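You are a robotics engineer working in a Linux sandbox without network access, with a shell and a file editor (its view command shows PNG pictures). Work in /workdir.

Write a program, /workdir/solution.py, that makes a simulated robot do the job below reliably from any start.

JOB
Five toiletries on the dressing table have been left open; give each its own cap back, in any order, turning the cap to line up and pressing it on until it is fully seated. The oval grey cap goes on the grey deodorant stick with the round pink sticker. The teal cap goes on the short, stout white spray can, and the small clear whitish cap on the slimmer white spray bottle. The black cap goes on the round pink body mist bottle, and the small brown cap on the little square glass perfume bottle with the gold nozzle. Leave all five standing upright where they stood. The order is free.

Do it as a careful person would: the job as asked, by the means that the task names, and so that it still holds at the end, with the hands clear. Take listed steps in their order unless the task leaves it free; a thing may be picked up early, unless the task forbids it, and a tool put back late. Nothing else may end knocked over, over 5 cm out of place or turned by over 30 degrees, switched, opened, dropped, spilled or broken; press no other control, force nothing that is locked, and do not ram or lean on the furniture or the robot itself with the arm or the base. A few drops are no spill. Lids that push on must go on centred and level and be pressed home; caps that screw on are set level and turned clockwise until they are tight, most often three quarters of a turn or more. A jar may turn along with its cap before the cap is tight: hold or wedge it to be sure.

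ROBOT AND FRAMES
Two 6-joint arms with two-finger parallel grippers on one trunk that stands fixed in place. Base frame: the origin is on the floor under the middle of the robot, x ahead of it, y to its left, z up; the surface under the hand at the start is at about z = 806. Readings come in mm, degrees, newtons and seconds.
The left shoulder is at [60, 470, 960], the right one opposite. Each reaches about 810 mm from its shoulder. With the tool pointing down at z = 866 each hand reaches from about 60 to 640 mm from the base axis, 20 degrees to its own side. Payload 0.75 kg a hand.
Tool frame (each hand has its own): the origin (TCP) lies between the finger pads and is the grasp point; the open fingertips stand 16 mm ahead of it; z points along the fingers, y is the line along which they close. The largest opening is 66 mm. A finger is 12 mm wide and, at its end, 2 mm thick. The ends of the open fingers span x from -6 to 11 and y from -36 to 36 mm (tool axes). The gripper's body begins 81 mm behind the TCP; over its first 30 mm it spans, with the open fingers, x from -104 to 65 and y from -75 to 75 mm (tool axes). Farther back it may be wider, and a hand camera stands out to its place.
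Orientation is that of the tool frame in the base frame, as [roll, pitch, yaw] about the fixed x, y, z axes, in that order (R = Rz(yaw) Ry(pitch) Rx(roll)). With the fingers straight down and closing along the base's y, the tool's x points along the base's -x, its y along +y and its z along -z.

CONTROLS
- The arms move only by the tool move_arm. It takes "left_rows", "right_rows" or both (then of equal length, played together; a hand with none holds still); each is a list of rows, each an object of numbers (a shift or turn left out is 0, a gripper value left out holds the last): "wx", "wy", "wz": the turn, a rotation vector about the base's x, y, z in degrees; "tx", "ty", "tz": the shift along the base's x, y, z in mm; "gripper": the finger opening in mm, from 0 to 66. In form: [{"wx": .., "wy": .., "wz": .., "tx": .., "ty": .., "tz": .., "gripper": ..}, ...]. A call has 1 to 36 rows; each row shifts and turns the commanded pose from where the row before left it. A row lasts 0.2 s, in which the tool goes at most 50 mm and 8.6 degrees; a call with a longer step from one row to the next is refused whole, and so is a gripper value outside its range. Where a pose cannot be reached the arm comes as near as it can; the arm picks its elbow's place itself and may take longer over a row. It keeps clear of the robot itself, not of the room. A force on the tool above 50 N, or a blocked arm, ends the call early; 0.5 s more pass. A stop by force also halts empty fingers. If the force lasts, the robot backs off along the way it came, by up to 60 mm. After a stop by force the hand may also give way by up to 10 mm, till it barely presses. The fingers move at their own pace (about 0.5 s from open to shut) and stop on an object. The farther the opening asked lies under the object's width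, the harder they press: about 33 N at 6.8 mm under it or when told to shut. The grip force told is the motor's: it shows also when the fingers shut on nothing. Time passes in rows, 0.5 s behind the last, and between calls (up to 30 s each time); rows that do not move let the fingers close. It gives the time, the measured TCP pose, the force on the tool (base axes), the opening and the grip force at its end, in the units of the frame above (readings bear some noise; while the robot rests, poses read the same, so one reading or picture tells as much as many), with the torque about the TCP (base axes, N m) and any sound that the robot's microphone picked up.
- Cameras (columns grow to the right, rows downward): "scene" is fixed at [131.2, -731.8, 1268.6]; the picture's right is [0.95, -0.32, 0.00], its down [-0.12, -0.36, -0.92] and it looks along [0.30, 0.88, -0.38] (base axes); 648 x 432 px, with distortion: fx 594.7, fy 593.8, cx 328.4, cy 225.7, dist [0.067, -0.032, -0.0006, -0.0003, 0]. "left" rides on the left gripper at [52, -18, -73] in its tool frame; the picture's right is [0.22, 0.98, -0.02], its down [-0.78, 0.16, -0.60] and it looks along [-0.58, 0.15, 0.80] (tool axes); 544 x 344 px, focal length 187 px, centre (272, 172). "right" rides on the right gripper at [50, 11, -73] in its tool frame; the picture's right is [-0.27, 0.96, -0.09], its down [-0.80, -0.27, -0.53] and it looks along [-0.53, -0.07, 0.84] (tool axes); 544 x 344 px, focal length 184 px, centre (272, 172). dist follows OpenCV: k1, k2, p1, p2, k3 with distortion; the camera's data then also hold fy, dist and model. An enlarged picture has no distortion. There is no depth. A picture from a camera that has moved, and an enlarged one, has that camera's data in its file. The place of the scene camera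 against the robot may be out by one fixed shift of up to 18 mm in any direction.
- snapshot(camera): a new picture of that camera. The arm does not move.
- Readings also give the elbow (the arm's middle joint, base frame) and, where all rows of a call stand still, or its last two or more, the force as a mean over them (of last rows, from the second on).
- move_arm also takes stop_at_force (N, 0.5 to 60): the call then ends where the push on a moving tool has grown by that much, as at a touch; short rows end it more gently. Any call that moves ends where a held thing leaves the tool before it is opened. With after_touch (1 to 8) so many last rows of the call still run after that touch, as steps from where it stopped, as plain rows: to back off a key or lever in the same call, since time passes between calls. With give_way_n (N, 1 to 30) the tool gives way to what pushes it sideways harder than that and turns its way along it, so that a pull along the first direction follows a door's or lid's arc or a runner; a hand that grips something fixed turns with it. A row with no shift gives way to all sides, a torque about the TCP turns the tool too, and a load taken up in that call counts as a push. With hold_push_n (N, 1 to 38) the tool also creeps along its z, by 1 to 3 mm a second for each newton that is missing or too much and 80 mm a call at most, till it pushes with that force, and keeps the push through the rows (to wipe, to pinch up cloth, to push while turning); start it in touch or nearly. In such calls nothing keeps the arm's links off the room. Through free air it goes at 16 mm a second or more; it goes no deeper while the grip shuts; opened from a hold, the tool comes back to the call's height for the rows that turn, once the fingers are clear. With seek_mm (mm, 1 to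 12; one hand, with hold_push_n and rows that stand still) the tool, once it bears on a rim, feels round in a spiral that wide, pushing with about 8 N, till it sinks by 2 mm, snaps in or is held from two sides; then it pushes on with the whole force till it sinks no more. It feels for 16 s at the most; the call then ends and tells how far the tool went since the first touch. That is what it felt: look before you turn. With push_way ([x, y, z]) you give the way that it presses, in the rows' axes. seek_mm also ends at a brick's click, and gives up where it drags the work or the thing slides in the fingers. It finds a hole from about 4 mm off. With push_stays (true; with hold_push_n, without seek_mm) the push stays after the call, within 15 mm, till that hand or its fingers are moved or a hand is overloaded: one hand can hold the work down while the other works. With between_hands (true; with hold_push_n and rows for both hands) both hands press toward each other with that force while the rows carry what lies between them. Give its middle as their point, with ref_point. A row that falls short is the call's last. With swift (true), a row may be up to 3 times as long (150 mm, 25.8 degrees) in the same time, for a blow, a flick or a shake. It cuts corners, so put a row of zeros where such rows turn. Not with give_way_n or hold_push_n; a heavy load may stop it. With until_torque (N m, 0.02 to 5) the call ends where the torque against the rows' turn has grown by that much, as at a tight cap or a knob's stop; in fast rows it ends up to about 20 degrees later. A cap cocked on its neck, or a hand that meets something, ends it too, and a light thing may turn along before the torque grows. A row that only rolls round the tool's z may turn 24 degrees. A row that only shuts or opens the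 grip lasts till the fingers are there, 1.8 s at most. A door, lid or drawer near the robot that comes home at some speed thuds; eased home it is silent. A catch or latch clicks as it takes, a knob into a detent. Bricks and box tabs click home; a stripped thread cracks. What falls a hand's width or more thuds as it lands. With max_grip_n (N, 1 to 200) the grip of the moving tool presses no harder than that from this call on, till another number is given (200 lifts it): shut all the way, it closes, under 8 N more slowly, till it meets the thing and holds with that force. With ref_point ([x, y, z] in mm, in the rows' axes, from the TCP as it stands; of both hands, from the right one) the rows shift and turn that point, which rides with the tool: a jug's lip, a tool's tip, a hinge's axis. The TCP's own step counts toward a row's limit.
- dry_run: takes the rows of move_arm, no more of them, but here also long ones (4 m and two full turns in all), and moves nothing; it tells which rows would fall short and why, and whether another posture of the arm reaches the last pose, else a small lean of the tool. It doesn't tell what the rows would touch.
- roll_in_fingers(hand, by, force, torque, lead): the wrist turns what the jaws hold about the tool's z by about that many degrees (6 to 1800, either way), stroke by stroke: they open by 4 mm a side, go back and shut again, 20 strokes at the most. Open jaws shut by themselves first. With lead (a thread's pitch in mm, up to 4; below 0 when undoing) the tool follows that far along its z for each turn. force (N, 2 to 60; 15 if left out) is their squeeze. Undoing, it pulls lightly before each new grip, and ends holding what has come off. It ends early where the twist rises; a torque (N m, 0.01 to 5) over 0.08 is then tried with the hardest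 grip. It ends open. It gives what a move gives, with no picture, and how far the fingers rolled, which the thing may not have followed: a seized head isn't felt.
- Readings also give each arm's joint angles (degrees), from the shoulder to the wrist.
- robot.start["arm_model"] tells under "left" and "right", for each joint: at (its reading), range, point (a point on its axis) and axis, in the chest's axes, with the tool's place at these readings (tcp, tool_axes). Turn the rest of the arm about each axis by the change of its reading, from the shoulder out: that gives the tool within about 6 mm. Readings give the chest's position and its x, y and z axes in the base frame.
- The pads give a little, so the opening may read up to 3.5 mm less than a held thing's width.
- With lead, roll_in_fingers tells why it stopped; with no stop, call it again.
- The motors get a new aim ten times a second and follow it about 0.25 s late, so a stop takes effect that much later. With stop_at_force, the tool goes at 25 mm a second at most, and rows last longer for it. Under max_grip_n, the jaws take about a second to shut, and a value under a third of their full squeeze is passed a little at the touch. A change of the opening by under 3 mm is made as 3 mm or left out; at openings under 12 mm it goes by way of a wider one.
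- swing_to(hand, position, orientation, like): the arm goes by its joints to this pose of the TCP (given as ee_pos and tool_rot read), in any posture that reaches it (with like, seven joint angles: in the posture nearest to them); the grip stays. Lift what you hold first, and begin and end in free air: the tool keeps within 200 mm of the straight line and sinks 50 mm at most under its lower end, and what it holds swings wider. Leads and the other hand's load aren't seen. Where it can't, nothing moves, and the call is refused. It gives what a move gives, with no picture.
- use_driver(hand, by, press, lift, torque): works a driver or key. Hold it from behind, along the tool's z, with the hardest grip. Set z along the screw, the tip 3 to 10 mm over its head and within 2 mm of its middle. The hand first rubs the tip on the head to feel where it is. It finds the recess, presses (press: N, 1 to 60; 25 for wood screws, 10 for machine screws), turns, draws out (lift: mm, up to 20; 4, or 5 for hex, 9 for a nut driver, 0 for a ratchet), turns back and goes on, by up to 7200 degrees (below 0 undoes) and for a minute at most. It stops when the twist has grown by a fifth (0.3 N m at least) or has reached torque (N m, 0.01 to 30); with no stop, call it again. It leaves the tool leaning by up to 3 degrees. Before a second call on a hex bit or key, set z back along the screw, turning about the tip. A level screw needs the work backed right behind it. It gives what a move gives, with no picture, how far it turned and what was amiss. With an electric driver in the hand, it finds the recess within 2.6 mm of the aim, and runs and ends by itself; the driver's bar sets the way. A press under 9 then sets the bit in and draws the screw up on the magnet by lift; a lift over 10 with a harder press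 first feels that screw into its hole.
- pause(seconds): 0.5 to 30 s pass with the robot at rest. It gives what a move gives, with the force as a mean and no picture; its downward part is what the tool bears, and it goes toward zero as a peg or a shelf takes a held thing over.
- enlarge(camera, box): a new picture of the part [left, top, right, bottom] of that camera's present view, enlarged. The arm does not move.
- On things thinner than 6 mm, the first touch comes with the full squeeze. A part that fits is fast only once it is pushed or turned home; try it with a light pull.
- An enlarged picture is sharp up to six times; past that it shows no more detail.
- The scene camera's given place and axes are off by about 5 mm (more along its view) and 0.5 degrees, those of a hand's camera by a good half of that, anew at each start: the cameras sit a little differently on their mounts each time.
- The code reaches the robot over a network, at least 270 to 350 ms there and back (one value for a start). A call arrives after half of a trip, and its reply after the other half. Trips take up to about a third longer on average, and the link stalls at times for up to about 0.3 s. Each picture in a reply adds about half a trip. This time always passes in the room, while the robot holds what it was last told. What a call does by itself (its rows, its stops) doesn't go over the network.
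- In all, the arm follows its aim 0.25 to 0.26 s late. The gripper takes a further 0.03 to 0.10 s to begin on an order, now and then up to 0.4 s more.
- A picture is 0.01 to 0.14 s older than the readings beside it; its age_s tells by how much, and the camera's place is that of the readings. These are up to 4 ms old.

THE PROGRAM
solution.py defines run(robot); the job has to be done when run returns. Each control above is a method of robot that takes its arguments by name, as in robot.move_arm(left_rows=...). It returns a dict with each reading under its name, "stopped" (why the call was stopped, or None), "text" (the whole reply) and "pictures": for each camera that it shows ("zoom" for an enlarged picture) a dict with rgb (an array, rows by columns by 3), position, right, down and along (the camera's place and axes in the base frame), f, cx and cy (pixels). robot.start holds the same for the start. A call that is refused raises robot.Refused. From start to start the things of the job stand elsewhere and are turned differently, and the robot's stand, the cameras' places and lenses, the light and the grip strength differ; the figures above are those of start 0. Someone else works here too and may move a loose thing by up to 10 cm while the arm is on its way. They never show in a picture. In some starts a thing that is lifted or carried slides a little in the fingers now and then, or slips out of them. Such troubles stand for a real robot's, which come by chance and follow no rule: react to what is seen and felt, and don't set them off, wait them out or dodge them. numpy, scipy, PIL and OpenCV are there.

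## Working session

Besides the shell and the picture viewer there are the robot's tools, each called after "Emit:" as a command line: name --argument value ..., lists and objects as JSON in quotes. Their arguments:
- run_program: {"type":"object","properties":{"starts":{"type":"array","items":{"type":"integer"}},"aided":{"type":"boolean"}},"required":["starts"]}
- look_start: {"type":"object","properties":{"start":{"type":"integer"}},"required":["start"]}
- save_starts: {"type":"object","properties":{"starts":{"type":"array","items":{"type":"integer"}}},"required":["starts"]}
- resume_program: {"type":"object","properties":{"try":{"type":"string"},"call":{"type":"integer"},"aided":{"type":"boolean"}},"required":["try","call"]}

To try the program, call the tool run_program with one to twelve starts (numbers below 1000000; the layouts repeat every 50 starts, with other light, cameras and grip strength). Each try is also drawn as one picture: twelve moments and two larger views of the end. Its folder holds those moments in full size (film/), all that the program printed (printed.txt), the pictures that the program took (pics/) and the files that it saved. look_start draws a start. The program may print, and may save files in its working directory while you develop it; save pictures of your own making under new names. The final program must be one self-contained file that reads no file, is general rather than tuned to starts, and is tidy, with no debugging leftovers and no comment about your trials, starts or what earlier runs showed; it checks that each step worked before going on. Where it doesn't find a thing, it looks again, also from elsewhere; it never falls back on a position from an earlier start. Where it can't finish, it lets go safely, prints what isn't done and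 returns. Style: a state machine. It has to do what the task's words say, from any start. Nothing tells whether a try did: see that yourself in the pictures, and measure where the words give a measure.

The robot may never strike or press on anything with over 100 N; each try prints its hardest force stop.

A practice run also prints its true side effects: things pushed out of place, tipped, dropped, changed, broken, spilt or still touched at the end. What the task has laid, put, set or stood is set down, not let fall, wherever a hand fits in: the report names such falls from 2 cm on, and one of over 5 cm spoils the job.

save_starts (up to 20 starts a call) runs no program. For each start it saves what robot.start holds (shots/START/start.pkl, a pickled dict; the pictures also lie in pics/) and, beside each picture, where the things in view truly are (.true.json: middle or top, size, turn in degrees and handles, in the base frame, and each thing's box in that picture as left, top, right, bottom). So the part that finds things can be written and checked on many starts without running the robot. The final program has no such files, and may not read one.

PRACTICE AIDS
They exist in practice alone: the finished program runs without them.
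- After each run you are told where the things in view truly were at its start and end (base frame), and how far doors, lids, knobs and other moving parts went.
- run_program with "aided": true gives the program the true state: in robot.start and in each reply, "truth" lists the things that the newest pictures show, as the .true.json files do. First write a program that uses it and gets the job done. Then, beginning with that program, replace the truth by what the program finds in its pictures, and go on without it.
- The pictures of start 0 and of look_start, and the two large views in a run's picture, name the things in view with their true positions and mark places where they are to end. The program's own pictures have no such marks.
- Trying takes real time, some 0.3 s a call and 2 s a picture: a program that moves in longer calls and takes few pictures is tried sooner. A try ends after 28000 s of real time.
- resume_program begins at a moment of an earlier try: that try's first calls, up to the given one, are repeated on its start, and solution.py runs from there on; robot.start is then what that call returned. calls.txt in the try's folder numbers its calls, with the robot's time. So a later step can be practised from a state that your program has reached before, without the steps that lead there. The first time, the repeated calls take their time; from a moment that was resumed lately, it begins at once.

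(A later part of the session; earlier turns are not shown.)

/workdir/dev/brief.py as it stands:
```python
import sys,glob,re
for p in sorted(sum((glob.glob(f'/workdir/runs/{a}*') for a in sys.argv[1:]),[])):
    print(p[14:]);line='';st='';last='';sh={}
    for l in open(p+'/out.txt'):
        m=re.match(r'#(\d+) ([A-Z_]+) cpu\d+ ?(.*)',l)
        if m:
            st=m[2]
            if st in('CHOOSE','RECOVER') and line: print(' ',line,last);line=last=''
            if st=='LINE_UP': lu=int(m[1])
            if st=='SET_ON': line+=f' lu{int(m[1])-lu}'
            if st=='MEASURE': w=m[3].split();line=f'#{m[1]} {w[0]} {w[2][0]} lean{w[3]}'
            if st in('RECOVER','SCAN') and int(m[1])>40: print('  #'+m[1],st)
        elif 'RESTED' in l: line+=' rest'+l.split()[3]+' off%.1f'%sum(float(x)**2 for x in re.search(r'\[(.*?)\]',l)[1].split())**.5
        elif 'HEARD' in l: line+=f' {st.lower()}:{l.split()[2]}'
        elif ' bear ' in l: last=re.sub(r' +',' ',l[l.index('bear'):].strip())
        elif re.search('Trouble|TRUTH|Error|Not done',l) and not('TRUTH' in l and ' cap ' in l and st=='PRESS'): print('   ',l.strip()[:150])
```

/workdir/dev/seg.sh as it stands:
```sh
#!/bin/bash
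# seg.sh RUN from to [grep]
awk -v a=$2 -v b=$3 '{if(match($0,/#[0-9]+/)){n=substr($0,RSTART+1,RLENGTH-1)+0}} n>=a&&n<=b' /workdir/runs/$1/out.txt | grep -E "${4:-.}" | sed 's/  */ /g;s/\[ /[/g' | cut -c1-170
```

Emit:
run_program --starts '[7004,7005,14,17,6,1023,1032,8008,8013,8020]' --aided true

```text
start 7004: the program ran to its end; ended at 817 s after 449 calls; force stops 0; side effects: none; picture: runs/033_start7004/film.png
truly, at the start (base frame, mm): deodorant stick middle [364.0, 179.0, 772.0], turned -111.0 degrees; dry shampoo can middle [474.0, 179.0, 767.0], turned 18.0 degrees; small face mist middle [460.0, -55.0, 770.0], turned -70.0 degrees; pink body mist middle [410.0, -130.0, 772.0], turned -143.0 degrees; square perfume bottle middle [472.0, -255.0, 760.0], turned 92.0 degrees; dry shampoo can spray button middle [474.0, 179.0, 817.0], slid to -0.0 (shut 0.0, open 4.0); green mousse can cap middle [564.0, 142.0, 927.0], turned -135.0 degrees; dry shampoo can cap middle [304.0, 174.0, 743.0], turned -50.0 degrees; small face mist cap middle [308.0, 73.0, 741.0], turned -82.0 degrees; pink body mist spray button middle [410.0, -130.0, 826.0], slid to -0.0 (shut 0.0, open 4.0); small face mist spray button middle [460.0, -55.0, 823.0], slid to -0.0 (shut 0.0, open 4.0); round perfume bottle cap middle [575.0, 264.0, 927.0], turned -95.0 degrees; deodorant stick cap middle [311.0, 260.0, 742.0], turned -91.0 degrees; green mousse can middle [564.0, 142.0, 822.0], turned -135.0 degrees; pink body mist cap middle [305.0, -38.0, 742.0], turned -126.0 degrees; lip balm lid middle [588.0, 206.0, 833.0], turned -91.0 degrees
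truly, at the end (base frame, mm): deodorant stick middle [364.0, 179.0, 772.0], turned -111.0 degrees; dry shampoo can middle [471.0, 179.0, 767.0], turned 17.0 degrees; small face mist middle [460.0, -55.0, 770.0], turned -70.0 degrees; pink body mist middle [410.0, -130.0, 772.0], turned -143.0 degrees; square perfume bottle middle [474.0, -253.0, 760.0], turned 92.0 degrees; charging cable plug middle [274.0, -412.0, 730.0], turned 104.0 degrees; mascara cap middle [488.0, -336.0, 795.0], turned -141.0 degrees; no smoking sign middle [349.0, -380.0, 727.0], turned -96.0 degrees; white charging cable middle [311.0, -431.0, 730.0]; cotton pad jar lid middle [469.0, -481.0, 878.0], turned -91.0 degrees; square perfume bottle cap middle [474.0, -253.0, 800.0], turned 171.0 degrees; pink body mist cap middle [410.0, -130.0, 826.0], turned -127.0 degrees; no entry sign middle [368.0, -413.0, 728.0], turned -98.0 degrees; charging cable plug middle [329.0, -458.0, 732.0], turned -104.0 degrees; cotton pad middle [469.0, -481.0, 832.0]; setting spray cap middle [551.0, -243.0, 924.0], turned -133.0 degrees
truly, parts that move: dry shampoo can spray button slides from 0 (shut) to 4 (open) mm: -0 at the start, -0 to -0 on the way, -0 at the end; pink body mist spray button slides from 0 (shut) to 4 (open) mm: -0 at the start, -0 to -0 on the way, -0 at the end; small face mist spray button slides from 0 (shut) to 4 (open) mm: -0 at the start, -0 to -0 on the way, -0 at the end; drop-shaped perfume bottle spray button slides from 0 (shut) to 4 (open) mm: -0 at the start, -0 to -0 on the way, -0 at the end; peach perfume bottle spray button slides from 0 (shut) to 4 (open) mm: -0 at the start, -0 to -0 on the way, -0 at the end; square perfume bottle spray button slides from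 0 (shut) to 4 (open) mm: -0 at the start, -0 to -0 on the way, -0 at the end; curler handle turns from 0 (shut) to 15 (open) degrees: -0 at the start, -0 to -0 on the way, -0 at the end; deodorant spray button slides from 0 (shut) to 3 (open) mm: -0 at the start, -0 to -0 on the way, -0 at the end
done 5

start 7005: the program ran to its end; ended at 778 s after 448 calls; force stops 0; side effects: none; picture: runs/033_start7005/film.png
truly, at the start (base frame, mm): deodorant stick middle [555.0, 173.0, 835.0], turned -86.0 degrees; dry shampoo can middle [434.0, 196.0, 831.0], turned 124.0 degrees; small face mist middle [453.0, 66.0, 834.0], turned 58.0 degrees; pink body mist middle [453.0, -131.0, 836.0], turned -74.0 degrees; square perfume bottle middle [343.0, -257.0, 823.0], turned -165.0 degrees; pink body mist spray button middle [453.0, -131.0, 893.0], slid to -0.0 (shut 0.0, open 4.0); square perfume bottle spray button middle [343.0, -257.0, 868.0], slid to -0.0 (shut 0.0, open 4.0); pink body mist cap middle [390.0, -46.0, 804.0], turned -70.0 degrees; square perfume bottle cap middle [383.0, -148.0, 802.0], turned -86.0 degrees; small face mist spray button middle [453.0, 66.0, 890.0], slid to -0.0 (shut 0.0, open 4.0); small face mist cap middle [367.0, 63.0, 803.0], turned -83.0 degrees; portable radio speaker middle [527.0, 513.0, 808.0], turned -83.0 degrees; dry shampoo can spray button middle [434.0, 196.0, 884.0], slid to -0.0 (shut 0.0, open 4.0); dry shampoo can cap middle [381.0, 170.0, 806.0], turned -62.0 degrees; roll-on cap middle [633.0, -81.0, 873.0], turned 179.0 degrees; night light button middle [634.0, 554.0, 809.0], slid to -0.0 (shut 0.0, open 2.0)
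truly, at the end (base frame, mm): deodorant stick middle [556.0, 173.0, 835.0], turned -86.0 degrees; dry shampoo can middle [435.0, 194.0, 831.0], turned 124.0 degrees; small face mist middle [453.0, 66.0, 834.0], turned 58.0 degrees; pink body mist middle [455.0, -130.0, 836.0], turned -74.0 degrees; square perfume bottle middle [345.0, -254.0, 823.0], turned -165.0 degrees; square perfume bottle cap middle [345.0, -254.0, 867.0], turned -20.0 degrees; pink body mist cap middle [455.0, -130.0, 893.0], turned -54.0 degrees; charging cable plug middle [383.0, -452.0, 792.0], turned 108.0 degrees; dry shampoo can cap middle [435.0, 194.0, 885.0], turned -116.0 degrees; white charging cable middle [428.0, -458.0, 792.0]; no smoking sign middle [461.0, -411.0, 788.0], turned -92.0 degrees; charging cable plug middle [447.0, -497.0, 794.0], turned -99.0 degrees; no entry sign middle [486.0, -445.0, 790.0], turned -94.0 degrees; portable radio speaker middle [527.0, 513.0, 808.0], turned -83.0 degrees; lilac liner brush middle [607.0, 330.0, 894.0], turned -171.0 degrees; travel atomiser cap middle [655.0, 426.0, 972.0], turned -84.0 degrees
truly, parts that move: pink body mist spray button slides from 0 (shut) to 4 (open) mm: -0 at the start, -0 to -0 on the way, -0 at the end; square perfume bottle spray button slides from 0 (shut) to 4 (open) mm: -0 at the start, -0 to -0 on the way, -0 at the end; small face mist spray button slides from 0 (shut) to 4 (open) mm: -0 at the start, -0 to -0 on the way, -0 at the end; dry shampoo can spray button slides from 0 (shut) to 4 (open) mm: -0 at the start, -0 to -0 on the way, -0 at the end; night light button slides from 0 (shut) to 2 (open) mm: -0 at the start, -0 to -0 on the way, -0 at the end; drop-shaped perfume bottle spray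 button slides from 0 (shut) to 4 (open) mm: -0 at the start, -0 to -0 on the way, -0 at the end; speaker play button slides from 0 (shut) to 2 (open) mm: -0 at the start, -0 to -0 on the way, -0 at the end; wide table drawer slides from 0 (shut) to 295 (open) mm: -0 at the start, -0 to -0 on the way, -0 at the end
done 5

start 14: the program ran to its end; ended at 860 s after 488 calls; force stops 0; side effects: none; picture: runs/033_start14/film.png
truly, at the start (base frame, mm): deodorant stick middle [496.0, 194.0, 747.0], turned -67.0 degrees; dry shampoo can middle [451.0, 8.0, 743.0], turned -108.0 degrees; small face mist middle [491.0, -67.0, 745.0], turned -113.0 degrees; pink body mist middle [520.0, -131.0, 747.0], turned -138.0 degrees; square perfume bottle middle [404.0, -187.0, 736.0], turned -137.0 degrees; square perfume bottle spray button middle [404.0, -187.0, 776.0], slid to -0.0 (shut 0.0, open 4.0); setting spray cap middle [601.0, -285.0, 912.0], turned -87.0 degrees; pink body mist spray button middle [520.0, -131.0, 798.0], slid to -0.0 (shut 0.0, open 4.0); setting spray middle [601.0, -285.0, 850.0], turned -87.0 degrees; small face mist spray button middle [491.0, -67.0, 794.0], slid to -0.0 (shut 0.0, open 4.0); mascara cap middle [532.0, -371.0, 777.0], turned -144.0 degrees; powder jar lid middle [619.0, -222.0, 820.0], turned -57.0 degrees; square perfume bottle cap middle [353.0, -150.0, 716.0], turned -128.0 degrees; powder jar middle [619.0, -222.0, 808.0], turned -57.0 degrees; curler handle middle [587.0, -342.0, 803.0], turned to -0.0 degrees (shut 0.0, open 15.0); eyelash curler middle [597.0, -353.0, 815.0], turned -131.0 degrees
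truly, at the end (base frame, mm): deodorant stick middle [497.0, 194.0, 747.0], turned -67.0 degrees; dry shampoo can middle [451.0, 8.0, 743.0], turned -108.0 degrees; small face mist middle [492.0, -66.0, 745.0], turned -112.0 degrees; pink body mist middle [520.0, -129.0, 747.0], turned -137.0 degrees; square perfume bottle middle [404.0, -187.0, 736.0], turned -137.0 degrees; square perfume bottle cap middle [404.0, -187.0, 775.0], turned -60.0 degrees; charging cable plug middle [321.0, -432.0, 707.0], turned 100.0 degrees; white charging cable middle [361.0, -441.0, 707.0]; no smoking sign middle [395.0, -405.0, 704.0], turned -99.0 degrees; mascara cap middle [532.0, -371.0, 777.0], turned -144.0 degrees; charging cable plug middle [371.0, -480.0, 709.0], turned -107.0 degrees; no entry sign middle [412.0, -439.0, 705.0], turned -101.0 degrees; cotton pad jar lid middle [506.0, -510.0, 851.0], turned -94.0 degrees; setting spray cap middle [601.0, -285.0, 912.0], turned -87.0 degrees; cotton pad middle [506.0, -510.0, 807.0]; silver mascara middle [532.0, -371.0, 747.0], turned -144.0 degrees
truly, parts that move: square perfume bottle spray button slides from 0 (shut) to 4 (open) mm: -0 at the start, -0 to -0 on the way, -0 at the end; pink body mist spray button slides from 0 (shut) to 4 (open) mm: -0 at the start, -0 to -0 on the way, -0 at the end; small face mist spray button slides from 0 (shut) to 4 (open) mm: -0 at the start, -0 to -0 on the way, -0 at the end; curler handle turns from 0 (shut) to 15 (open) degrees: -0 at the start, -0 to -0 on the way, -0 at the end; drop-shaped perfume bottle spray button slides from 0 (shut) to 4 (open) mm: -0 at the start, -0 to -0 on the way, -0 at the end; dry shampoo can spray button slides from 0 (shut) to 4 (open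) mm: -0 at the start, -0 to -0 on the way, -0 at the end; deodorant spray button slides from 0 (shut) to 3 (open) mm: -0 at the start, -0 to -0 on the way, -0 at the end; speaker play button slides from 0 (shut) to 1 (open) mm: -0 at the start, -0 to -0 on the way, -0 at the end
done 5

start 17: the program ran to its end; ended at 927 s after 511 calls; force stops 0; side effects: none; picture: runs/033_start17/film.png
truly, at the start (base frame, mm): deodorant stick middle [397.0, 391.0, 749.0], turned 154.0 degrees; dry shampoo can middle [536.0, 357.0, 746.0], turned 156.0 degrees; small face mist middle [429.0, 113.0, 747.0], turned 104.0 degrees; pink body mist middle [513.0, 11.0, 749.0], turned -22.0 degrees; square perfume bottle middle [463.0, -104.0, 738.0], turned 61.0 degrees; deodorant stick cap middle [361.0, 300.0, 721.0], turned -26.0 degrees; dry shampoo can spray button middle [536.0, 357.0, 795.0], slid to -0.0 (shut 0.0, open 4.0); dry shampoo can cap middle [368.0, 232.0, 723.0], turned -141.0 degrees; round perfume bottle cap middle [619.0, 347.0, 899.0], turned -88.0 degrees; lilac liner brush middle [579.0, 365.0, 801.0], turned -168.0 degrees; small face mist spray button middle [429.0, 113.0, 796.0], slid to -0.0 (shut 0.0, open 4.0); drop-shaped perfume bottle spray button middle [633.0, 406.0, 880.0], slid to -0.0 (shut 0.0, open 4.0); travel atomiser cap middle [618.0, 453.0, 871.0], turned -82.0 degrees; green mousse can cap middle [617.0, 226.0, 904.0], turned -87.0 degrees; square perfume bottle spray button middle [463.0, -104.0, 779.0], slid to -0.0 (shut 0.0, open 4.0); speaker play button middle [481.0, 509.0, 744.0], slid to -0.0 (shut 0.0, open 1.0)
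truly, at the end (base frame, mm): deodorant stick middle [398.0, 391.0, 749.0], turned 154.0 degrees; dry shampoo can middle [533.0, 357.0, 746.0], turned 155.0 degrees; small face mist middle [429.0, 112.0, 747.0], turned 105.0 degrees; pink body mist middle [513.0, 10.0, 749.0], turned -22.0 degrees; square perfume bottle middle [465.0, -102.0, 738.0], turned 60.0 degrees; deodorant stick cap middle [398.0, 391.0, 785.0], turned -26.0 degrees; charging cable plug middle [406.0, -340.0, 710.0], turned 111.0 degrees; dry shampoo can cap middle [533.0, 357.0, 797.0], turned -69.0 degrees; dry shampoo can spray button middle [533.0, 357.0, 795.0], slid to -0.0 (shut 0.0, open 4.0); white charging cable middle [444.0, -354.0, 709.0]; charging cable plug middle [464.0, -378.0, 711.0], turned -97.0 degrees; no smoking sign middle [474.0, -300.0, 707.0], turned -89.0 degrees; portable radio speaker middle [501.0, 526.0, 724.0], turned -80.0 degrees; lilac liner brush middle [579.0, 365.0, 801.0], turned -168.0 degrees; no entry sign middle [497.0, -330.0, 708.0], turned -91.0 degrees; square perfume bottle cap middle [465.0, -102.0, 777.0], turned -125.0 degrees
truly, parts that move: dry shampoo can spray button slides from 0 (shut) to 4 (open) mm: -0 at the start, -0 to -0 on the way, -0 at the end; small face mist spray button slides from 0 (shut) to 4 (open) mm: -0 at the start, -0 to -0 on the way, -0 at the end; drop-shaped perfume bottle spray button slides from 0 (shut) to 4 (open) mm: -0 at the start, -0 to -0 on the way, -0 at the end; square perfume bottle spray button slides from 0 (shut) to 4 (open) mm: -0 at the start, -0 to -0 on the way, -0 at the end; speaker play button slides from 0 (shut) to 1 (open) mm: -0 at the start, -0 to -0 on the way, -0 at the end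; pink body mist spray button slides from 0 (shut) to 4 (open) mm: -0 at the start, -0 to -0 on the way, -0 at the end; peach perfume bottle spray button slides from 0 (shut) to 4 (open) mm: -0 at the start, -0 to -0 on the way, -0 at the end; wide table drawer slides from 0 (shut) to 263 (open) mm: -0 at the start, -0 to -0 on the way, -0 at the end
done 5

start 6: the program ran to its end; ended at 917 s after 485 calls; force stops 0; side effects: none; picture: runs/033_start6/film.png
truly, at the start (base frame, mm): deodorant stick middle [510.0, 263.0, 816.0], turned -148.0 degrees; dry shampoo can middle [410.0, 113.0, 812.0], turned 88.0 degrees; small face mist middle [507.0, 170.0, 814.0], turned 158.0 degrees; pink body mist middle [547.0, -190.0, 816.0], turned -131.0 degrees; square perfume bottle middle [480.0, -219.0, 805.0], turned 24.0 degrees; square perfume bottle cap middle [345.0, -142.0, 783.0], turned -94.0 degrees; pink body mist cap middle [376.0, -42.0, 785.0], turned -142.0 degrees; dry shampoo can spray button middle [410.0, 113.0, 866.0], slid to -0.0 (shut 0.0, open 4.0); square perfume bottle spray button middle [480.0, -219.0, 851.0], slid to -0.0 (shut 0.0, open 4.0); small face mist cap middle [370.0, 56.0, 783.0], turned -151.0 degrees; pink body mist spray button middle [547.0, -190.0, 872.0], slid to -0.0 (shut 0.0, open 4.0); roll-on cap middle [608.0, -127.0, 855.0], turned -145.0 degrees; setting spray cap middle [618.0, -282.0, 992.0], turned -137.0 degrees; dry shampoo can cap middle [380.0, 177.0, 787.0], turned -127.0 degrees; deodorant spray button middle [661.0, -102.0, 952.0], slid to -0.0 (shut 0.0, open 3.0); small face mist spray button middle [507.0, 170.0, 868.0], slid to -0.0 (shut 0.0, open 4.0)
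truly, at the end (base frame, mm): deodorant stick middle [510.0, 263.0, 816.0], turned -148.0 degrees; dry shampoo can middle [412.0, 112.0, 812.0], turned 88.0 degrees; small face mist middle [507.0, 170.0, 814.0], turned 158.0 degrees; pink body mist middle [548.0, -190.0, 816.0], turned -131.0 degrees; square perfume bottle middle [482.0, -220.0, 805.0], turned 24.0 degrees; charging cable plug middle [307.0, -445.0, 773.0], turned 101.0 degrees; square perfume bottle cap middle [482.0, -220.0, 850.0], turned -78.0 degrees; no smoking sign middle [388.0, -415.0, 769.0], turned -99.0 degrees; white charging cable middle [345.0, -467.0, 772.0]; mascara cap middle [539.0, -377.0, 843.0], turned -144.0 degrees; no entry sign middle [407.0, -451.0, 771.0], turned -101.0 degrees; charging cable plug middle [363.0, -497.0, 774.0], turned -107.0 degrees; deodorant stick cap middle [510.0, 263.0, 857.0], turned -145.0 degrees; cotton pad jar lid middle [510.0, -530.0, 931.0], turned -94.0 degrees; pink body mist cap middle [548.0, -190.0, 872.0], turned -155.0 degrees; silver mascara middle [539.0, -377.0, 813.0], turned -144.0 degrees
truly, parts that move: dry shampoo can spray button slides from 0 (shut) to 4 (open) mm: -0 at the start, -0 to -0 on the way, -0 at the end; square perfume bottle spray button slides from 0 (shut) to 4 (open) mm: -0 at the start, -0 to -0 on the way, -0 at the end; pink body mist spray button slides from 0 (shut) to 4 (open) mm: -0 at the start, -0 to -0 on the way, -0 at the end; deodorant spray button slides from 0 (shut) to 3 (open) mm: -0 at the start, -0 to -0 on the way, -0 at the end; small face mist spray button slides from 0 (shut) to 4 (open) mm: -0 at the start, -0 to -0 on the way, -0 at the end; curler handle turns from 0 (shut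) to 15 (open) degrees: -0 at the start, -0 to -0 on the way, -0 at the end; speaker play button slides from 0 (shut) to 2 (open) mm: -0 at the start, -0 to -0 on the way, -0 at the end; drop-shaped perfume bottle spray button slides from 0 (shut) to 4 (open) mm: -0 at the start, -0 to -0 on the way, -0 at the end
done 5 {'oval cap': 1, 'black cap': 1, 'clear cap': 2, 'brown cap': 1, 'teal cap': 1}

start 1023: the program ran to its end; ended at 820 s after 463 calls; force stops 0; side effects: none; picture: runs/033_start1023/film.png
truly, at the start (base frame, mm): deodorant stick middle [310.0, 343.0, 804.0], turned 42.0 degrees; dry shampoo can middle [401.0, 134.0, 801.0], turned -162.0 degrees; small face mist middle [463.0, 97.0, 805.0], turned -147.0 degrees; pink body mist middle [501.0, -163.0, 807.0], turned 171.0 degrees; square perfume bottle middle [425.0, -63.0, 795.0], turned -79.0 degrees; square perfume bottle spray button middle [425.0, -63.0, 839.0], slid to -0.0 (shut 0.0, open 4.0); pink body mist spray button middle [501.0, -163.0, 864.0], slid to -0.0 (shut 0.0, open 4.0); square perfume bottle cap middle [311.0, -147.0, 774.0], turned -84.0 degrees; pink body mist cap middle [322.0, -58.0, 776.0], turned -57.0 degrees; setting spray cap middle [584.0, -232.0, 980.0], turned -127.0 degrees; green mousse can cap middle [548.0, 148.0, 964.0], turned -147.0 degrees; dry shampoo can spray button middle [401.0, 134.0, 852.0], slid to -0.0 (shut 0.0, open 4.0); roll-on cap middle [536.0, -82.0, 840.0], turned -159.0 degrees; round perfume bottle cap middle [541.0, 273.0, 968.0], turned -83.0 degrees; setting spray middle [584.0, -232.0, 914.0], turned -127.0 degrees; powder jar lid middle [592.0, -173.0, 883.0], turned -84.0 degrees
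truly, at the end (base frame, mm): deodorant stick middle [311.0, 343.0, 804.0], turned 42.0 degrees; dry shampoo can middle [401.0, 134.0, 801.0], turned -162.0 degrees; small face mist middle [463.0, 97.0, 805.0], turned -147.0 degrees; pink body mist middle [501.0, -163.0, 807.0], turned 171.0 degrees; square perfume bottle middle [425.0, -64.0, 795.0], turned -80.0 degrees; deodorant stick cap middle [311.0, 343.0, 842.0], turned 42.0 degrees; portable radio speaker middle [423.0, 455.0, 779.0], turned -80.0 degrees; travel atomiser cap middle [543.0, 381.0, 937.0], turned -82.0 degrees; charging cable plug middle [324.0, -432.0, 763.0], turned 111.0 degrees; no smoking sign middle [394.0, -391.0, 760.0], turned -89.0 degrees; travel atomiser middle [543.0, 381.0, 894.0], turned -82.0 degrees; white charging cable middle [362.0, -447.0, 763.0]; lilac liner brush middle [502.0, 291.0, 860.0], turned -168.0 degrees; tall perfume bottle cap middle [572.0, 388.0, 995.0], turned -76.0 degrees; drop-shaped perfume bottle spray button middle [558.0, 332.0, 947.0], slid to -0.0 (shut 0.0, open 4.0); drop-shaped perfume bottle cap middle [558.0, 332.0, 948.0], turned -86.0 degrees
truly, parts that move: square perfume bottle spray button slides from 0 (shut) to 4 (open) mm: -0 at the start, -0 to -0 on the way, -0 at the end; pink body mist spray button slides from 0 (shut) to 4 (open) mm: -0 at the start, -0 to -0 on the way, -0 at the end; dry shampoo can spray button slides from 0 (shut) to 4 (open) mm: -0 at the start, -0 to -0 on the way, -0 at the end; drop-shaped perfume bottle spray button slides from 0 (shut) to 4 (open) mm: -0 at the start, -0 to -0 on the way, -0 at the end; peach perfume bottle spray button slides from 0 (shut) to 4 (open) mm: -0 at the start, -0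 to -0 on the way, -0 at the end; small face mist spray button slides from 0 (shut) to 4 (open) mm: -0 at the start, -0 to -0 on the way, -0 at the end; lotion pump slides from 0 (shut) to 9 (open) mm: -0 at the start, -0 to -0 on the way, -0 at the end; curler handle turns from 0 (shut) to 15 (open) degrees: -0 at the start, -0 to -0 on the way, -0 at the end
done 5

start 1032: the program ran to its end; ended at 746 s after 423 calls; force stops 0; side effects: none; picture: runs/033_start1032/film.png
truly, at the start (base frame, mm): deodorant stick middle [557.0, 184.0, 844.0], turned -134.0 degrees; dry shampoo can middle [567.0, 9.0, 837.0], turned -154.0 degrees; small face mist middle [481.0, 61.0, 843.0], turned -152.0 degrees; pink body mist middle [501.0, -18.0, 845.0], turned 99.0 degrees; square perfume bottle middle [386.0, -285.0, 832.0], turned 28.0 degrees; square perfume bottle spray button middle [386.0, -285.0, 880.0], slid to -0.0 (shut 0.0, open 4.0); pink body mist cap middle [366.0, -100.0, 812.0], turned -39.0 degrees; square perfume bottle cap middle [355.0, -199.0, 809.0], turned -94.0 degrees; pink body mist spray button middle [501.0, -18.0, 906.0], slid to -0.0 (shut 0.0, open 4.0); small face mist cap middle [363.0, 11.0, 810.0], turned -69.0 degrees; small face mist spray button middle [481.0, 61.0, 902.0], slid to -0.0 (shut 0.0, open 4.0); dry shampoo can spray button middle [567.0, 9.0, 889.0], slid to -0.0 (shut 0.0, open 4.0); roll-on cap middle [618.0, -161.0, 879.0], turned -97.0 degrees; dry shampoo can cap middle [368.0, 118.0, 812.0], turned -135.0 degrees; roll-on deodorant middle [618.0, -161.0, 842.0], turned -97.0 degrees; setting spray cap middle [629.0, -341.0, 1029.0], turned -137.0 degrees
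truly, at the end (base frame, mm): deodorant stick middle [557.0, 184.0, 844.0], turned -134.0 degrees; dry shampoo can middle [568.0, 8.0, 837.0], turned -154.0 degrees; small face mist middle [481.0, 61.0, 843.0], turned -152.0 degrees; pink body mist middle [501.0, -17.0, 845.0], turned 99.0 degrees; square perfume bottle middle [388.0, -285.0, 832.0], turned 28.0 degrees; square perfume bottle cap middle [388.0, -285.0, 878.0], turned -63.0 degrees; charging cable plug middle [310.0, -508.0, 798.0], turned 99.0 degrees; no smoking sign middle [393.0, -478.0, 795.0], turned -99.0 degrees; white charging cable middle [359.0, -518.0, 798.0]; mascara cap middle [547.0, -439.0, 875.0], turned -144.0 degrees; no entry sign middle [412.0, -515.0, 796.0], turned -101.0 degrees; speaker play button middle [556.0, 420.0, 837.0], slid to -0.0 (shut 0.0, open 2.0); speaker power button middle [556.0, 450.0, 837.0], slid to -0.0 (shut 0.0, open 2.0); charging cable plug middle [366.0, -562.0, 800.0], turned -107.0 degrees; setting spray cap middle [629.0, -341.0, 1029.0], turned -137.0 degrees; silver mascara middle [547.0, -439.0, 843.0], turned -144.0 degrees
truly, parts that move: square perfume bottle spray button slides from 0 (shut) to 4 (open) mm: -0 at the start, -0 to -0 on the way, -0 at the end; pink body mist spray button slides from 0 (shut) to 4 (open) mm: -0 at the start, -0 to -0 on the way, -0 at the end; small face mist spray button slides from 0 (shut) to 4 (open) mm: -0 at the start, -0 to -0 on the way, -0 at the end; dry shampoo can spray button slides from 0 (shut) to 4 (open) mm: -0 at the start, -0 to -0 on the way, -0 at the end; speaker play button slides from 0 (shut) to 2 (open) mm: -0 at the start, -0 to -0 on the way, -0 at the end; curler handle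 turns from 0 (shut) to 15 (open) degrees: -0 at the start, -0 to -0 on the way, -0 at the end; speaker power button slides from 0 (shut) to 2 (open) mm: -0 at the start, -0 to -0 on the way, -0 at the end; drop-shaped perfume bottle spray button slides from 0 (shut) to 4 (open) mm: -0 at the start, -0 to -0 on the way, -0 at the end
done 5

start 8008: the program ran to its end; ended at 837 s after 463 calls; force stops 0; side effects: none; picture: runs/033_start8008/film.png
truly, at the start (base frame, mm): deodorant stick middle [411.0, 180.0, 845.0], turned -61.0 degrees; dry shampoo can middle [393.0, -11.0, 842.0], turned -75.0 degrees; small face mist middle [413.0, -107.0, 845.0], turned -1.0 degrees; pink body mist middle [397.0, -187.0, 847.0], turned 31.0 degrees; square perfume bottle middle [309.0, -286.0, 835.0], turned 126.0 degrees; dry shampoo can spray button middle [393.0, -11.0, 895.0], slid to -0.0 (shut 0.0, open 4.0); pink body mist spray button middle [397.0, -187.0, 905.0], slid to -0.0 (shut 0.0, open 4.0); dry shampoo can cap middle [333.0, 124.0, 816.0], turned -48.0 degrees; small face mist spray button middle [413.0, -107.0, 901.0], slid to -0.0 (shut 0.0, open 4.0); small face mist cap middle [321.0, -1.0, 813.0], turned -102.0 degrees; square perfume bottle spray button middle [309.0, -286.0, 880.0], slid to -0.0 (shut 0.0, open 4.0); deodorant stick cap middle [347.0, 230.0, 814.0], turned -98.0 degrees; green mousse can cap middle [612.0, 83.0, 1012.0], turned -130.0 degrees; pink body mist cap middle [338.0, -104.0, 815.0], turned -148.0 degrees; square perfume bottle cap middle [327.0, -209.0, 813.0], turned -38.0 degrees; green mousse can middle [612.0, 83.0, 900.0], turned -130.0 degrees
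truly, at the end (base frame, mm): deodorant stick middle [411.0, 180.0, 845.0], turned -61.0 degrees; dry shampoo can middle [392.0, -10.0, 842.0], turned -75.0 degrees; small face mist middle [414.0, -106.0, 845.0], turned -2.0 degrees; pink body mist middle [398.0, -187.0, 847.0], turned 31.0 degrees; square perfume bottle middle [312.0, -284.0, 835.0], turned 125.0 degrees; square perfume bottle cap middle [312.0, -284.0, 878.0], turned 61.0 degrees; pink body mist cap middle [398.0, -187.0, 904.0], turned -131.0 degrees; small face mist cap middle [414.0, -106.0, 898.0], turned -68.0 degrees; speaker play button middle [493.0, 422.0, 841.0], slid to -0.0 (shut 0.0, open 2.0); speaker power button middle [492.0, 451.0, 841.0], slid to -0.0 (shut 0.0, open 2.0); no smoking sign middle [372.0, -476.0, 799.0], turned -96.0 degrees; charging cable plug middle [291.0, -511.0, 802.0], turned 104.0 degrees; deodorant stick cap middle [411.0, 180.0, 885.0], turned -61.0 degrees; setting spray cap middle [589.0, -332.0, 1032.0], turned -95.0 degrees; white charging cable middle [330.0, -532.0, 802.0]; portable radio speaker middle [518.0, 438.0, 818.0], turned -87.0 degrees
truly, parts that move: dry shampoo can spray button slides from 0 (shut) to 4 (open) mm: -0 at the start, -0 to -0 on the way, -0 at the end; pink body mist spray button slides from 0 (shut) to 4 (open) mm: -0 at the start, -0 to -0 on the way, -0 at the end; small face mist spray button slides from 0 (shut) to 4 (open) mm: -0 at the start, -0 to -0 on the way, -0 at the end; square perfume bottle spray button slides from 0 (shut) to 4 (open) mm: -0 at the start, -0 to -0 on the way, -0 at the end; speaker play button slides from 0 (shut) to 2 (open) mm: -0 at the start, -0 to -0 on the way, -0 at the end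; drop-shaped perfume bottle spray button slides from 0 (shut) to 4 (open) mm: -0 at the start, -0 to -0 on the way, -0 at the end; curler handle turns from 0 (shut) to 15 (open) degrees: -0 at the start, -0 to -0 on the way, -0 at the end; speaker power button slides from 0 (shut) to 2 (open) mm: -0 at the start, -0 to -0 on the way, -0 at the end
done 5

start 8013: the program ran to its end; ended at 803 s after 440 calls; force stops 0; side effects: none; picture: runs/033_start8013/film.png
truly, at the start (base frame, mm): deodorant stick middle [500.0, 212.0, 838.0], turned 15.0 degrees; dry shampoo can middle [479.0, 264.0, 832.0], turned -172.0 degrees; small face mist middle [389.0, 4.0, 835.0], turned 70.0 degrees; pink body mist middle [422.0, 83.0, 837.0], turned -60.0 degrees; square perfume bottle middle [329.0, -186.0, 827.0], turned 56.0 degrees; small face mist spray button middle [389.0, 4.0, 889.0], slid to -0.0 (shut 0.0, open 4.0); square perfume bottle spray button middle [329.0, -186.0, 875.0], slid to -0.0 (shut 0.0, open 4.0); pink body mist spray button middle [422.0, 83.0, 892.0], slid to -0.0 (shut 0.0, open 4.0); pink body mist cap middle [325.0, -20.0, 806.0], turned -133.0 degrees; square perfume bottle cap middle [340.0, -140.0, 805.0], turned -86.0 degrees; small face mist cap middle [326.0, 57.0, 804.0], turned -47.0 degrees; dry shampoo can spray button middle [479.0, 264.0, 883.0], slid to -0.0 (shut 0.0, open 4.0); dry shampoo can cap middle [308.0, 174.0, 807.0], turned -129.0 degrees; deodorant stick cap middle [307.0, 287.0, 806.0], turned -114.0 degrees; round perfume bottle cap middle [588.0, 310.0, 1011.0], turned -89.0 degrees; green mousse can cap middle [594.0, 175.0, 996.0], turned -118.0 degrees
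truly, at the end (base frame, mm): deodorant stick middle [501.0, 213.0, 838.0], turned 14.0 degrees; dry shampoo can middle [479.0, 264.0, 832.0], turned -173.0 degrees; small face mist middle [389.0, 4.0, 835.0], turned 70.0 degrees; pink body mist middle [422.0, 83.0, 837.0], turned -59.0 degrees; square perfume bottle middle [330.0, -185.0, 827.0], turned 57.0 degrees; square perfume bottle cap middle [330.0, -185.0, 873.0], turned 75.0 degrees; charging cable plug middle [337.0, -447.0, 794.0], turned 108.0 degrees; no smoking sign middle [413.0, -405.0, 790.0], turned -90.0 degrees; dry shampoo can cap middle [479.0, 264.0, 884.0], turned -75.0 degrees; white charging cable middle [380.0, -457.0, 793.0]; dry shampoo can spray button middle [479.0, 264.0, 883.0], slid to -0.0 (shut 0.0, open 4.0); portable radio speaker middle [461.0, 511.0, 810.0], turned -81.0 degrees; lilac liner brush middle [544.0, 331.0, 895.0], turned -169.0 degrees; no entry sign middle [438.0, -438.0, 792.0], turned -92.0 degrees; travel atomiser cap middle [589.0, 428.0, 977.0], turned -83.0 degrees; charging cable plug middle [400.0, -491.0, 795.0], turned -98.0 degrees
truly, parts that move: small face mist spray button slides from 0 (shut) to 4 (open) mm: -0 at the start, -0 to -0 on the way, -0 at the end; square perfume bottle spray button slides from 0 (shut) to 4 (open) mm: -0 at the start, -0 to -0 on the way, -0 at the end; pink body mist spray button slides from 0 (shut) to 4 (open) mm: -0 at the start, -0 to -0 on the way, -0 at the end; dry shampoo can spray button slides from 0 (shut) to 4 (open) mm: -0 at the start, -0 to -0 on the way, -0 at the end; drop-shaped perfume bottle spray button slides from 0 (shut) to 4 (open) mm: -0 at the start, -0 to -0 on the way, -0 at the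 end; peach perfume bottle spray button slides from 0 (shut) to 4 (open) mm: -0 at the start, -0 to -0 on the way, -0 at the end; curler handle turns from 0 (shut) to 15 (open) degrees: -0 at the start, -0 to -0 on the way, -0 at the end; speaker play button slides from 0 (shut) to 2 (open) mm: -0 at the start, -0 to -0 on the way, -0 at the end
done 5

start 8020: the program ran to its end; ended at 803 s after 437 calls; force stops 0; side effects: none; picture: runs/033_start8020/film.png
truly, at the start (base frame, mm): deodorant stick middle [426.0, 312.0, 846.0], turned 18.0 degrees; dry shampoo can middle [382.0, 228.0, 839.0], turned 67.0 degrees; small face mist middle [311.0, 127.0, 842.0], turned -91.0 degrees; pink body mist middle [431.0, 94.0, 844.0], turned -147.0 degrees; square perfume bottle middle [341.0, -273.0, 833.0], turned -69.0 degrees; small face mist spray button middle [311.0, 127.0, 897.0], slid to -0.0 (shut 0.0, open 4.0); pink body mist cap middle [310.0, -30.0, 812.0], turned -83.0 degrees; pink body mist spray button middle [431.0, 94.0, 901.0], slid to -0.0 (shut 0.0, open 4.0); dry shampoo can spray button middle [382.0, 228.0, 891.0], slid to -0.0 (shut 0.0, open 4.0); square perfume bottle cap middle [319.0, -155.0, 811.0], turned -72.0 degrees; small face mist cap middle [320.0, 64.0, 811.0], turned -119.0 degrees; square perfume bottle spray button middle [341.0, -273.0, 881.0], slid to -0.0 (shut 0.0, open 4.0); dry shampoo can cap middle [305.0, 179.0, 813.0], turned -86.0 degrees; deodorant stick cap middle [306.0, 283.0, 813.0], turned -90.0 degrees; roll-on cap middle [568.0, -78.0, 880.0], turned -116.0 degrees; green mousse can cap middle [584.0, 163.0, 1007.0], turned -55.0 degrees
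truly, at the end (base frame, mm): deodorant stick middle [428.0, 312.0, 846.0], turned 19.0 degrees; dry shampoo can middle [382.0, 228.0, 839.0], turned 67.0 degrees; small face mist middle [311.0, 127.0, 842.0], turned -91.0 degrees; pink body mist middle [429.0, 93.0, 844.0], turned -147.0 degrees; square perfume bottle middle [342.0, -272.0, 833.0], turned -69.0 degrees; square perfume bottle cap middle [342.0, -272.0, 879.0], turned -81.0 degrees; deodorant stick cap middle [428.0, 312.0, 888.0], turned 16.0 degrees; dry shampoo can cap middle [382.0, 228.0, 893.0], turned -28.0 degrees; charging cable plug middle [309.0, -460.0, 800.0], turned 107.0 degrees; no smoking sign middle [389.0, -418.0, 796.0], turned -92.0 degrees; portable radio speaker middle [461.0, 516.0, 816.0], turned -83.0 degrees; mascara cap middle [538.0, -360.0, 875.0], turned -137.0 degrees; lilac liner brush middle [541.0, 330.0, 904.0], turned -171.0 degrees; white charging cable middle [353.0, -471.0, 800.0]; travel atomiser cap middle [590.0, 428.0, 985.0], turned -84.0 degrees; no entry sign middle [413.0, -453.0, 798.0], turned -94.0 degrees
truly, parts that move: small face mist spray button slides from 0 (shut) to 4 (open) mm: -0 at the start, -0 to -0 on the way, -0 at the end; pink body mist spray button slides from 0 (shut) to 4 (open) mm: -0 at the start, -0 to -0 on the way, -0 at the end; dry shampoo can spray button slides from 0 (shut) to 4 (open) mm: -0 at the start, -0 to -0 on the way, -0 at the end; square perfume bottle spray button slides from 0 (shut) to 4 (open) mm: -0 at the start, -0 to -0 on the way, -0 at the end; drop-shaped perfume bottle spray button slides from 0 (shut) to 4 (open) mm: -0 at the start, -0 to -0 on the way, -0 at the end; curler handle turns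 from 0 (shut) to 15 (open) degrees: -0 at the start, -0 to -0 on the way, -0 at the end; speaker play button slides from 0 (shut) to 2 (open) mm: -0 at the start, -0 to -0 on the way, -0 at the end; left small drawer slides from 0 (shut) to 149 (open) mm: 0 at the start, 0 to 0 on the way, 0 at the end
done 5
```

```bash
cd /workdir/dev; cat b.sh; ./b.sh $(cd ../runs; ls -d 033*) | cut -c1-260; grep -h Trouble ../runs/033*/out.txt
```

```text
#!/bin/bash
python3 /workdir/dev/brief.py "$@" | sed 's/press:snap //;s/ e\[.*//' | grep -v "RECOVER\|SCAN" | awk '/^0[0-9][0-9]_/{printf "\n%s:",$0;next}{gsub(/^ +/,"");printf " %s |",$0}' | sed 's/TRUTH//g;s/\.0//g'; echo

033_start1023: #73 oval l lean5 lu15 rest1.4 off0.2 bear 27 | #147 black r lean40 lu17 rest2.1 off0.3 bear 18 | #238  small face mist cap [297, 48, 774]->[300, 48, 774] tilt 0 | #217 clear l lean20 lu18 rest3.2 off0.1 bear 24 | #297 brown r lean10 lu38 rest7.8
033_start1032: #73 oval l lean25 lu16 rest2 off0.5 bear 9 | #143 teal r lean40 lu17 rest1.3 off0.6 bear 6 | #239  pink body mist cap [366, -100, 812]->[366, -103, 812] tilt 0 | #219 black r lean25 lu17 rest1.3 off0.3 bear 3 | #292 clear l lean15 lu16 rest9.8 o
033_start14: #73 oval l lean5 lu15 rest1.9 off0.4 bear 6 | #142 black r lean40 lu15 rest1 off1.9 bear 9 | #209 clear r lean20 lu49 rest1.1 off1.2 bear 3 | #310 teal l lean15 lu18 rest1.3 off1 bear 3 | #379 brown r lean10 lu57 rest1.9 off0.3 bear 6 |
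033_start17: #73 oval l lean5 lu16 rest2.5 off0.1 bear 15 | #193  dry shampoo can [536, 357, 746]->[530, 358, 748] tilt 5 | #194  dry shampoo can [530, 358, 748]->[533, 358, 746] tilt 0 | #145 teal l lean20 lu17 rest1 off1.9 bear 18 | #217 black l lean25 lu40 
033_start6: #73 oval l lean5 lu18 rest1.6 off0.3 bear 6 | #145 black r lean40 lu15 rest2 off0.4 bear 12 | Trouble: the left arm was stopped: stopped in row 6 (left hand): the held thing left the tool; the commanded pose is now the measured one. | #213 clear l 
033_start7004: #73 oval l lean5 lu15 rest2.9 off0.2 bear 12 | #144 brown r lean45 lu15 rest6.4 off2.1 bear 15 | #211 teal l lean35 lu16 rest1.6 off0.5 bear 12 | #276 clear l lean35 lu39 rest0.8 off1 bear 6 | #370 black r lean10 lu27 rest2.4 off0.5 bear 6 |
033_start7005: #73 oval l lean30 lu19 rest2.9 off0.4 bear 18 | #150 clear l lean15 lu15 rest1 off0.7 bear 9 | #223 black r lean15 lu18 rest2.3 off0.4 bear 6 | #294 teal l lean15 lu27 rest1.6 off0.3 bear 12 | #377 brown r lean20 lu17 rest2.1 off0.4 bear 12 |
033_start8008: #73 oval l lean35 lu16 rest2.9 off0.3 bear 21 | #147 clear r lean15 lu32 rest9.1 off1.1 bear 21 | #234 black r lean20 lu15 rest2.8 off0.3 bear 24 | #306 teal l lean15 lu16 rest2.6 off0.3 bear 27 | #380 brown r lean35 lu28 rest7.8 off1.4 bear 30 
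033_start8013: #73 oval l lean30 lu18 rest1.2 off0.6 bear 30 | #155 teal l lean30 lu16 rest1.5 off1.3 bear 21 | #227 black l lean10 lu20 rest1.5 off0.8 bear 15 | #300 clear l lean10 lu15 rest2.7 off0.2 bear 9 | #370 brown r lean15 lu17 rest7.5 off2 bear 15 |
033_start8020: #73 oval l lean30 lu15 rest2.2 off0.9 bear 24 | #147 black l lean15 lu18 rest1.5 off0.9 bear 18 | #222 teal l lean5 lu15 rest3 off0.2 bear 18 | #291 brown r lean10 lu17 rest8.3 off1.7 bear 18 | #361 clear r lean30 lu15 rest1.6 off0.8 bear 21 |
Trouble: the left arm was stopped: stopped in row 6 (left hand): the held thing left the tool; the commanded pose is now the measured one.
```

```bash
cd /workdir/dev; grep -n "Trouble" -B12 -A14 ../runs/033_start6/out.txt | cut -c1-170; echo; ./seg.sh 033_start17 181 197 | cut -c1-150
```

```text
223-   #225 catch spot clear cap 0.73 d[-0.12  0.35 -0.32] [ 0. -0.]
224-   #225 spot clear cap n3 0.72 d[-0.24 -0.1   0.5 ] ang[-0.    0.11 -0.2 ] sc[ 5.11 -2.06]
225-#225 PICK cpu69 clear cap left 15 [ 36.25 -34.4 ] [-65.85  27.92  73.36  13.95  76.24 -77.21]  65.9
226-   #227 catch spot clear cap 0.71 d[-0.11 -0.08 -0.  ] [ 0. -0.]
227-   #227 spot clear cap n4 0.71 d[-0.01 -0.03  0.12] ang[-0.    0.13 -0.11] sc[ 5.03 -2.1 ]
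228-   #229 catch spot clear cap 0.76 d[ 0.15 -0.07  0.03] [ 0. -0.]
229-   #229 spot clear cap n5 0.73 d[ 0.03  0.04 -0.1 ] ang[-0.    0.14 -0.09] sc[ 5.11 -2.09]
230-   #231 catch spot clear cap 0.80 d[ 0.09 -0.04  0.06] [ 0. -0.]
231-   #231 spot clear cap n6 0.74 d[-0.02  0.02 -0.03] ang[-0.    0.17 -0.11] sc[ 5.17 -2.17]
232-   #233 catch spot clear cap 0.82 d[0.23 0.12 0.35] [ 0. -0.]
233-   #233 spot clear cap n7 0.74 d[-0.24 -0.2   0.11] ang[-0.    0.18 -0.12] sc[ 5.   -2.32]
234-   #235 catch note_grip clear cap 0.81 d[-0.13  0.24 -0.  ] [ 0. -0.]
235:Trouble: the left arm was stopped: stopped in row 6 (left hand): the held thing left the tool; the commanded pose is now the measured one.
236-#236 RECOVER cpu70 clear cap left 15 [ 36.25 -34.4 ] [-60.33  38.26  64.85  18.04  77.59 -95.2 ] [ 6.71  0.27 23.64] 0.0
237-   #238 release moved [0.2 0.1 0.1]
238- RESTED clear cap 24.6 off [-135.09 -119.76]  width 40.0
239-#240 SCAN cpu70 clear cap left 15 [ 36.25 -34.4 ] [-11.99 -24.23 120.57   1.07  83.16   4.68]  65.9
240-#276 CHOOSE cpu96 clear cap left 15 [ 36.25 -34.4 ] [-42.28 -10.66 118.94   6.3   67.55 -51.22]  65.9
241-#277 MEASURE cpu96 brown cap right 15 [ 4.46 31.01] [ 40.79 -11.36 118.98  -1.39  67.22  54.05]  65.9
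242-   #279 size_up perfume bottle n1 0.51 d[-0.44  0.66  0.15] ang[24.39  0.04 -0.02] sc[-0.    0.26]
243-   #279 size_up perfume bottle n1 0.55 d[-0.2   0.42  0.45] ang[23.41  0.02  0.05] sc[ 0.21 -0.8 ]
244-   #279 size_up perfume bottle n1 0.49 d[-0.51  0.72 -0.13] ang[24.1  -0.02 -0.06] sc[-0.09  1.06]
245-   #279 size_up perfume bottle n1 0.39 d[-0.52  0.47 -0.17] ang[25.17  0.03 -0.07] sc[-0.8 -7.8]
246-   #279 size_up perfume bottle n1 0.33 d[-0.43 -0.11 -0.24] ang[20.42 -0.08  0.  ] sc[-2.19  4.33]
247-   #279 size_up perfume bottle n1 0.35 d[-0.25 -0.5  -0.1 ] ang[19.15  0.01 -0.01] sc[-2.54 -9.69]
248-   #279 size_up perfume bottle n1 0.36 d[-0.14 -0.63  0.06] ang[18.11 -0.07  0.05] sc[-2.03  8.96]
249-   #279 size_up perfume bottle n1 0.39 d[ 0.21 -0.81  0.19] ang[16.56  0.03  0.02] sc[ -2.21 -11.34]

 #181 nudge e[1.1 0.13 0.73] L6.4
 #182 nudge e[0.8 0.2 0.13] L6.4
 #183 check_hold teal cap n1 0.80 d[-0.02 0.04 -0.05] ang[70.19 -0.11 -0.04] sc[-11.96 -8.17]
 #183 catch check_hold teal cap 0.82 d[-0.04 0.1 -0.12] [-0. 0.]
 #183 catch spot spray can 0.86 d[0.4 -0.27 -0.28] [-0. -0.]
 #183 spot spray can n7 0.83 d[-0.33 0.2 0.22] ang[0. -0.01 -0.18] sc[-12.12 -8.16]
 #184 nudge e[-0.24 0.5 5.25] L5.2
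 #185 nudge e[0.13 0.33 4.14] L5.2
 #186 nudge e[0.44 0.37 2.25] L6.3
 #187 nudge e[-0.41 0.33 -0.13] L5.7
#187 SET_ON cpu68 teal cap left 20 [-113.3 -43.5] [-8.36 27.15 102.12 -20.84 32.95 50.96] [9.16 -0.47 24.48] 28.3
 #188 nudge e[-0.24 0.11 13.69] L6.7
 #189 nudge e[0.3 -0.32 11.4 ] L5.9
 #190 nudge e[-0.69 0.11 9.9 ] L6.9
 #191 nudge e[-1.49 -0.11 6.74] L4.8
 #192 nudge e[-1.87 0.21 3.88] L3.7
 #193 TRUTH dry shampoo can [536.0, 357.0, 746.0]->[530.0, 358.0, 748.0] tilt 5
 #193 nudge e[-1.24 -0.24 1.78] L3.8
 #194 TRUTH dry shampoo can [530.0, 358.0, 748.0]->[533.0, 358.0, 746.0] tilt 0
 #194 nudge e[-1.93 0.02 0.01] L1.7
 #196 release moved [0. -0.12 -0.6 ]
 RESTED teal cap 1.0 off [-1.93 0.02] width 47.4
```

```bash
cd /workdir/dev; cat tru.py; python3 tru.py 033_start17 187 198 "dry shampoo can" "dry shampoo can cap" | cut -c1-220; python3 tru.py 033_start6 233 240 "small face mist cap" | cut -c1-200; grep -n "^ *23[4-8]" ../runs/033_start6/calls.txt | cut -c1-200
```

```text
"""tru.py run from to name.. : truth along the calls"""
from off import *
L=load('/workdir/runs/'+sys.argv[1]);n=-1;last={}
for name,kw,r in L:
    if name=='note': continue
    n+=1
    if int(sys.argv[2])<=n<=int(sys.argv[3]):
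        for t in r.get('truth',[]):
            if any(t['name']==TN[[k for k in TN if k.replace(' ','_').startswith(a)][0]] for a in sys.argv[4:]):
                s=(t['centre'],t['tilt'],t['foot_top_z'])
                if last.get(t['name'])!=s: print(n,t['name'],*s,t['size'])
                last[t['name']]=s
234:234 456.7 s move_arm
235:235 457.0 s enlarge
236:236 459.9 s move_arm
237:237 461.6 s move_arm
238:238 463.2 s move_armTraceback (most recent call last):
  File "/workdir/dev/tru.py", line 9, in <module>
    if any(t['name']==TN[[k for k in TN if k.replace(' ','_').startswith(a)][0]] for a in sys.argv[4:]):
       ~~~^^^^^^^^^^^^^^^^^^^^^^^^^^^^^^^^^^^^^^^^^^^^^^^^^^^^^^^^^^^^^^^^^^^^^^^^^^^^^^^^^^^^^^^^^^^^^
  File "/workdir/dev/tru.py", line 9, in <genexpr>
    if any(t['name']==TN[[k for k in TN if k.replace(' ','_').startswith(a)][0]] for a in sys.argv[4:]):
                         ~~~~~~~~~~~~~~~~~~~~~~~~~~~~~~~~~~~~~~~~~~~~~~~~~~~^^^
IndexError: list index out of range
Traceback (most recent call last):
  File "/workdir/dev/tru.py", line 9, in <module>
    if any(t['name']==TN[[k for k in TN if k.replace(' ','_').startswith(a)][0]] for a in sys.argv[4:]):
       ~~~^^^^^^^^^^^^^^^^^^^^^^^^^^^^^^^^^^^^^^^^^^^^^^^^^^^^^^^^^^^^^^^^^^^^^^^^^^^^^^^^^^^^^^^^^^^^^
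  File "/workdir/dev/tru.py", line 9, in <genexpr>
    if any(t['name']==TN[[k for k in TN if k.replace(' ','_').startswith(a)][0]] for a in sys.argv[4:]):
                         ~~~~~~~~~~~~~~~~~~~~~~~~~~~~~~~~~~~~~~~~~~~~~~~~~~~^^^
IndexError: list index out of range
```

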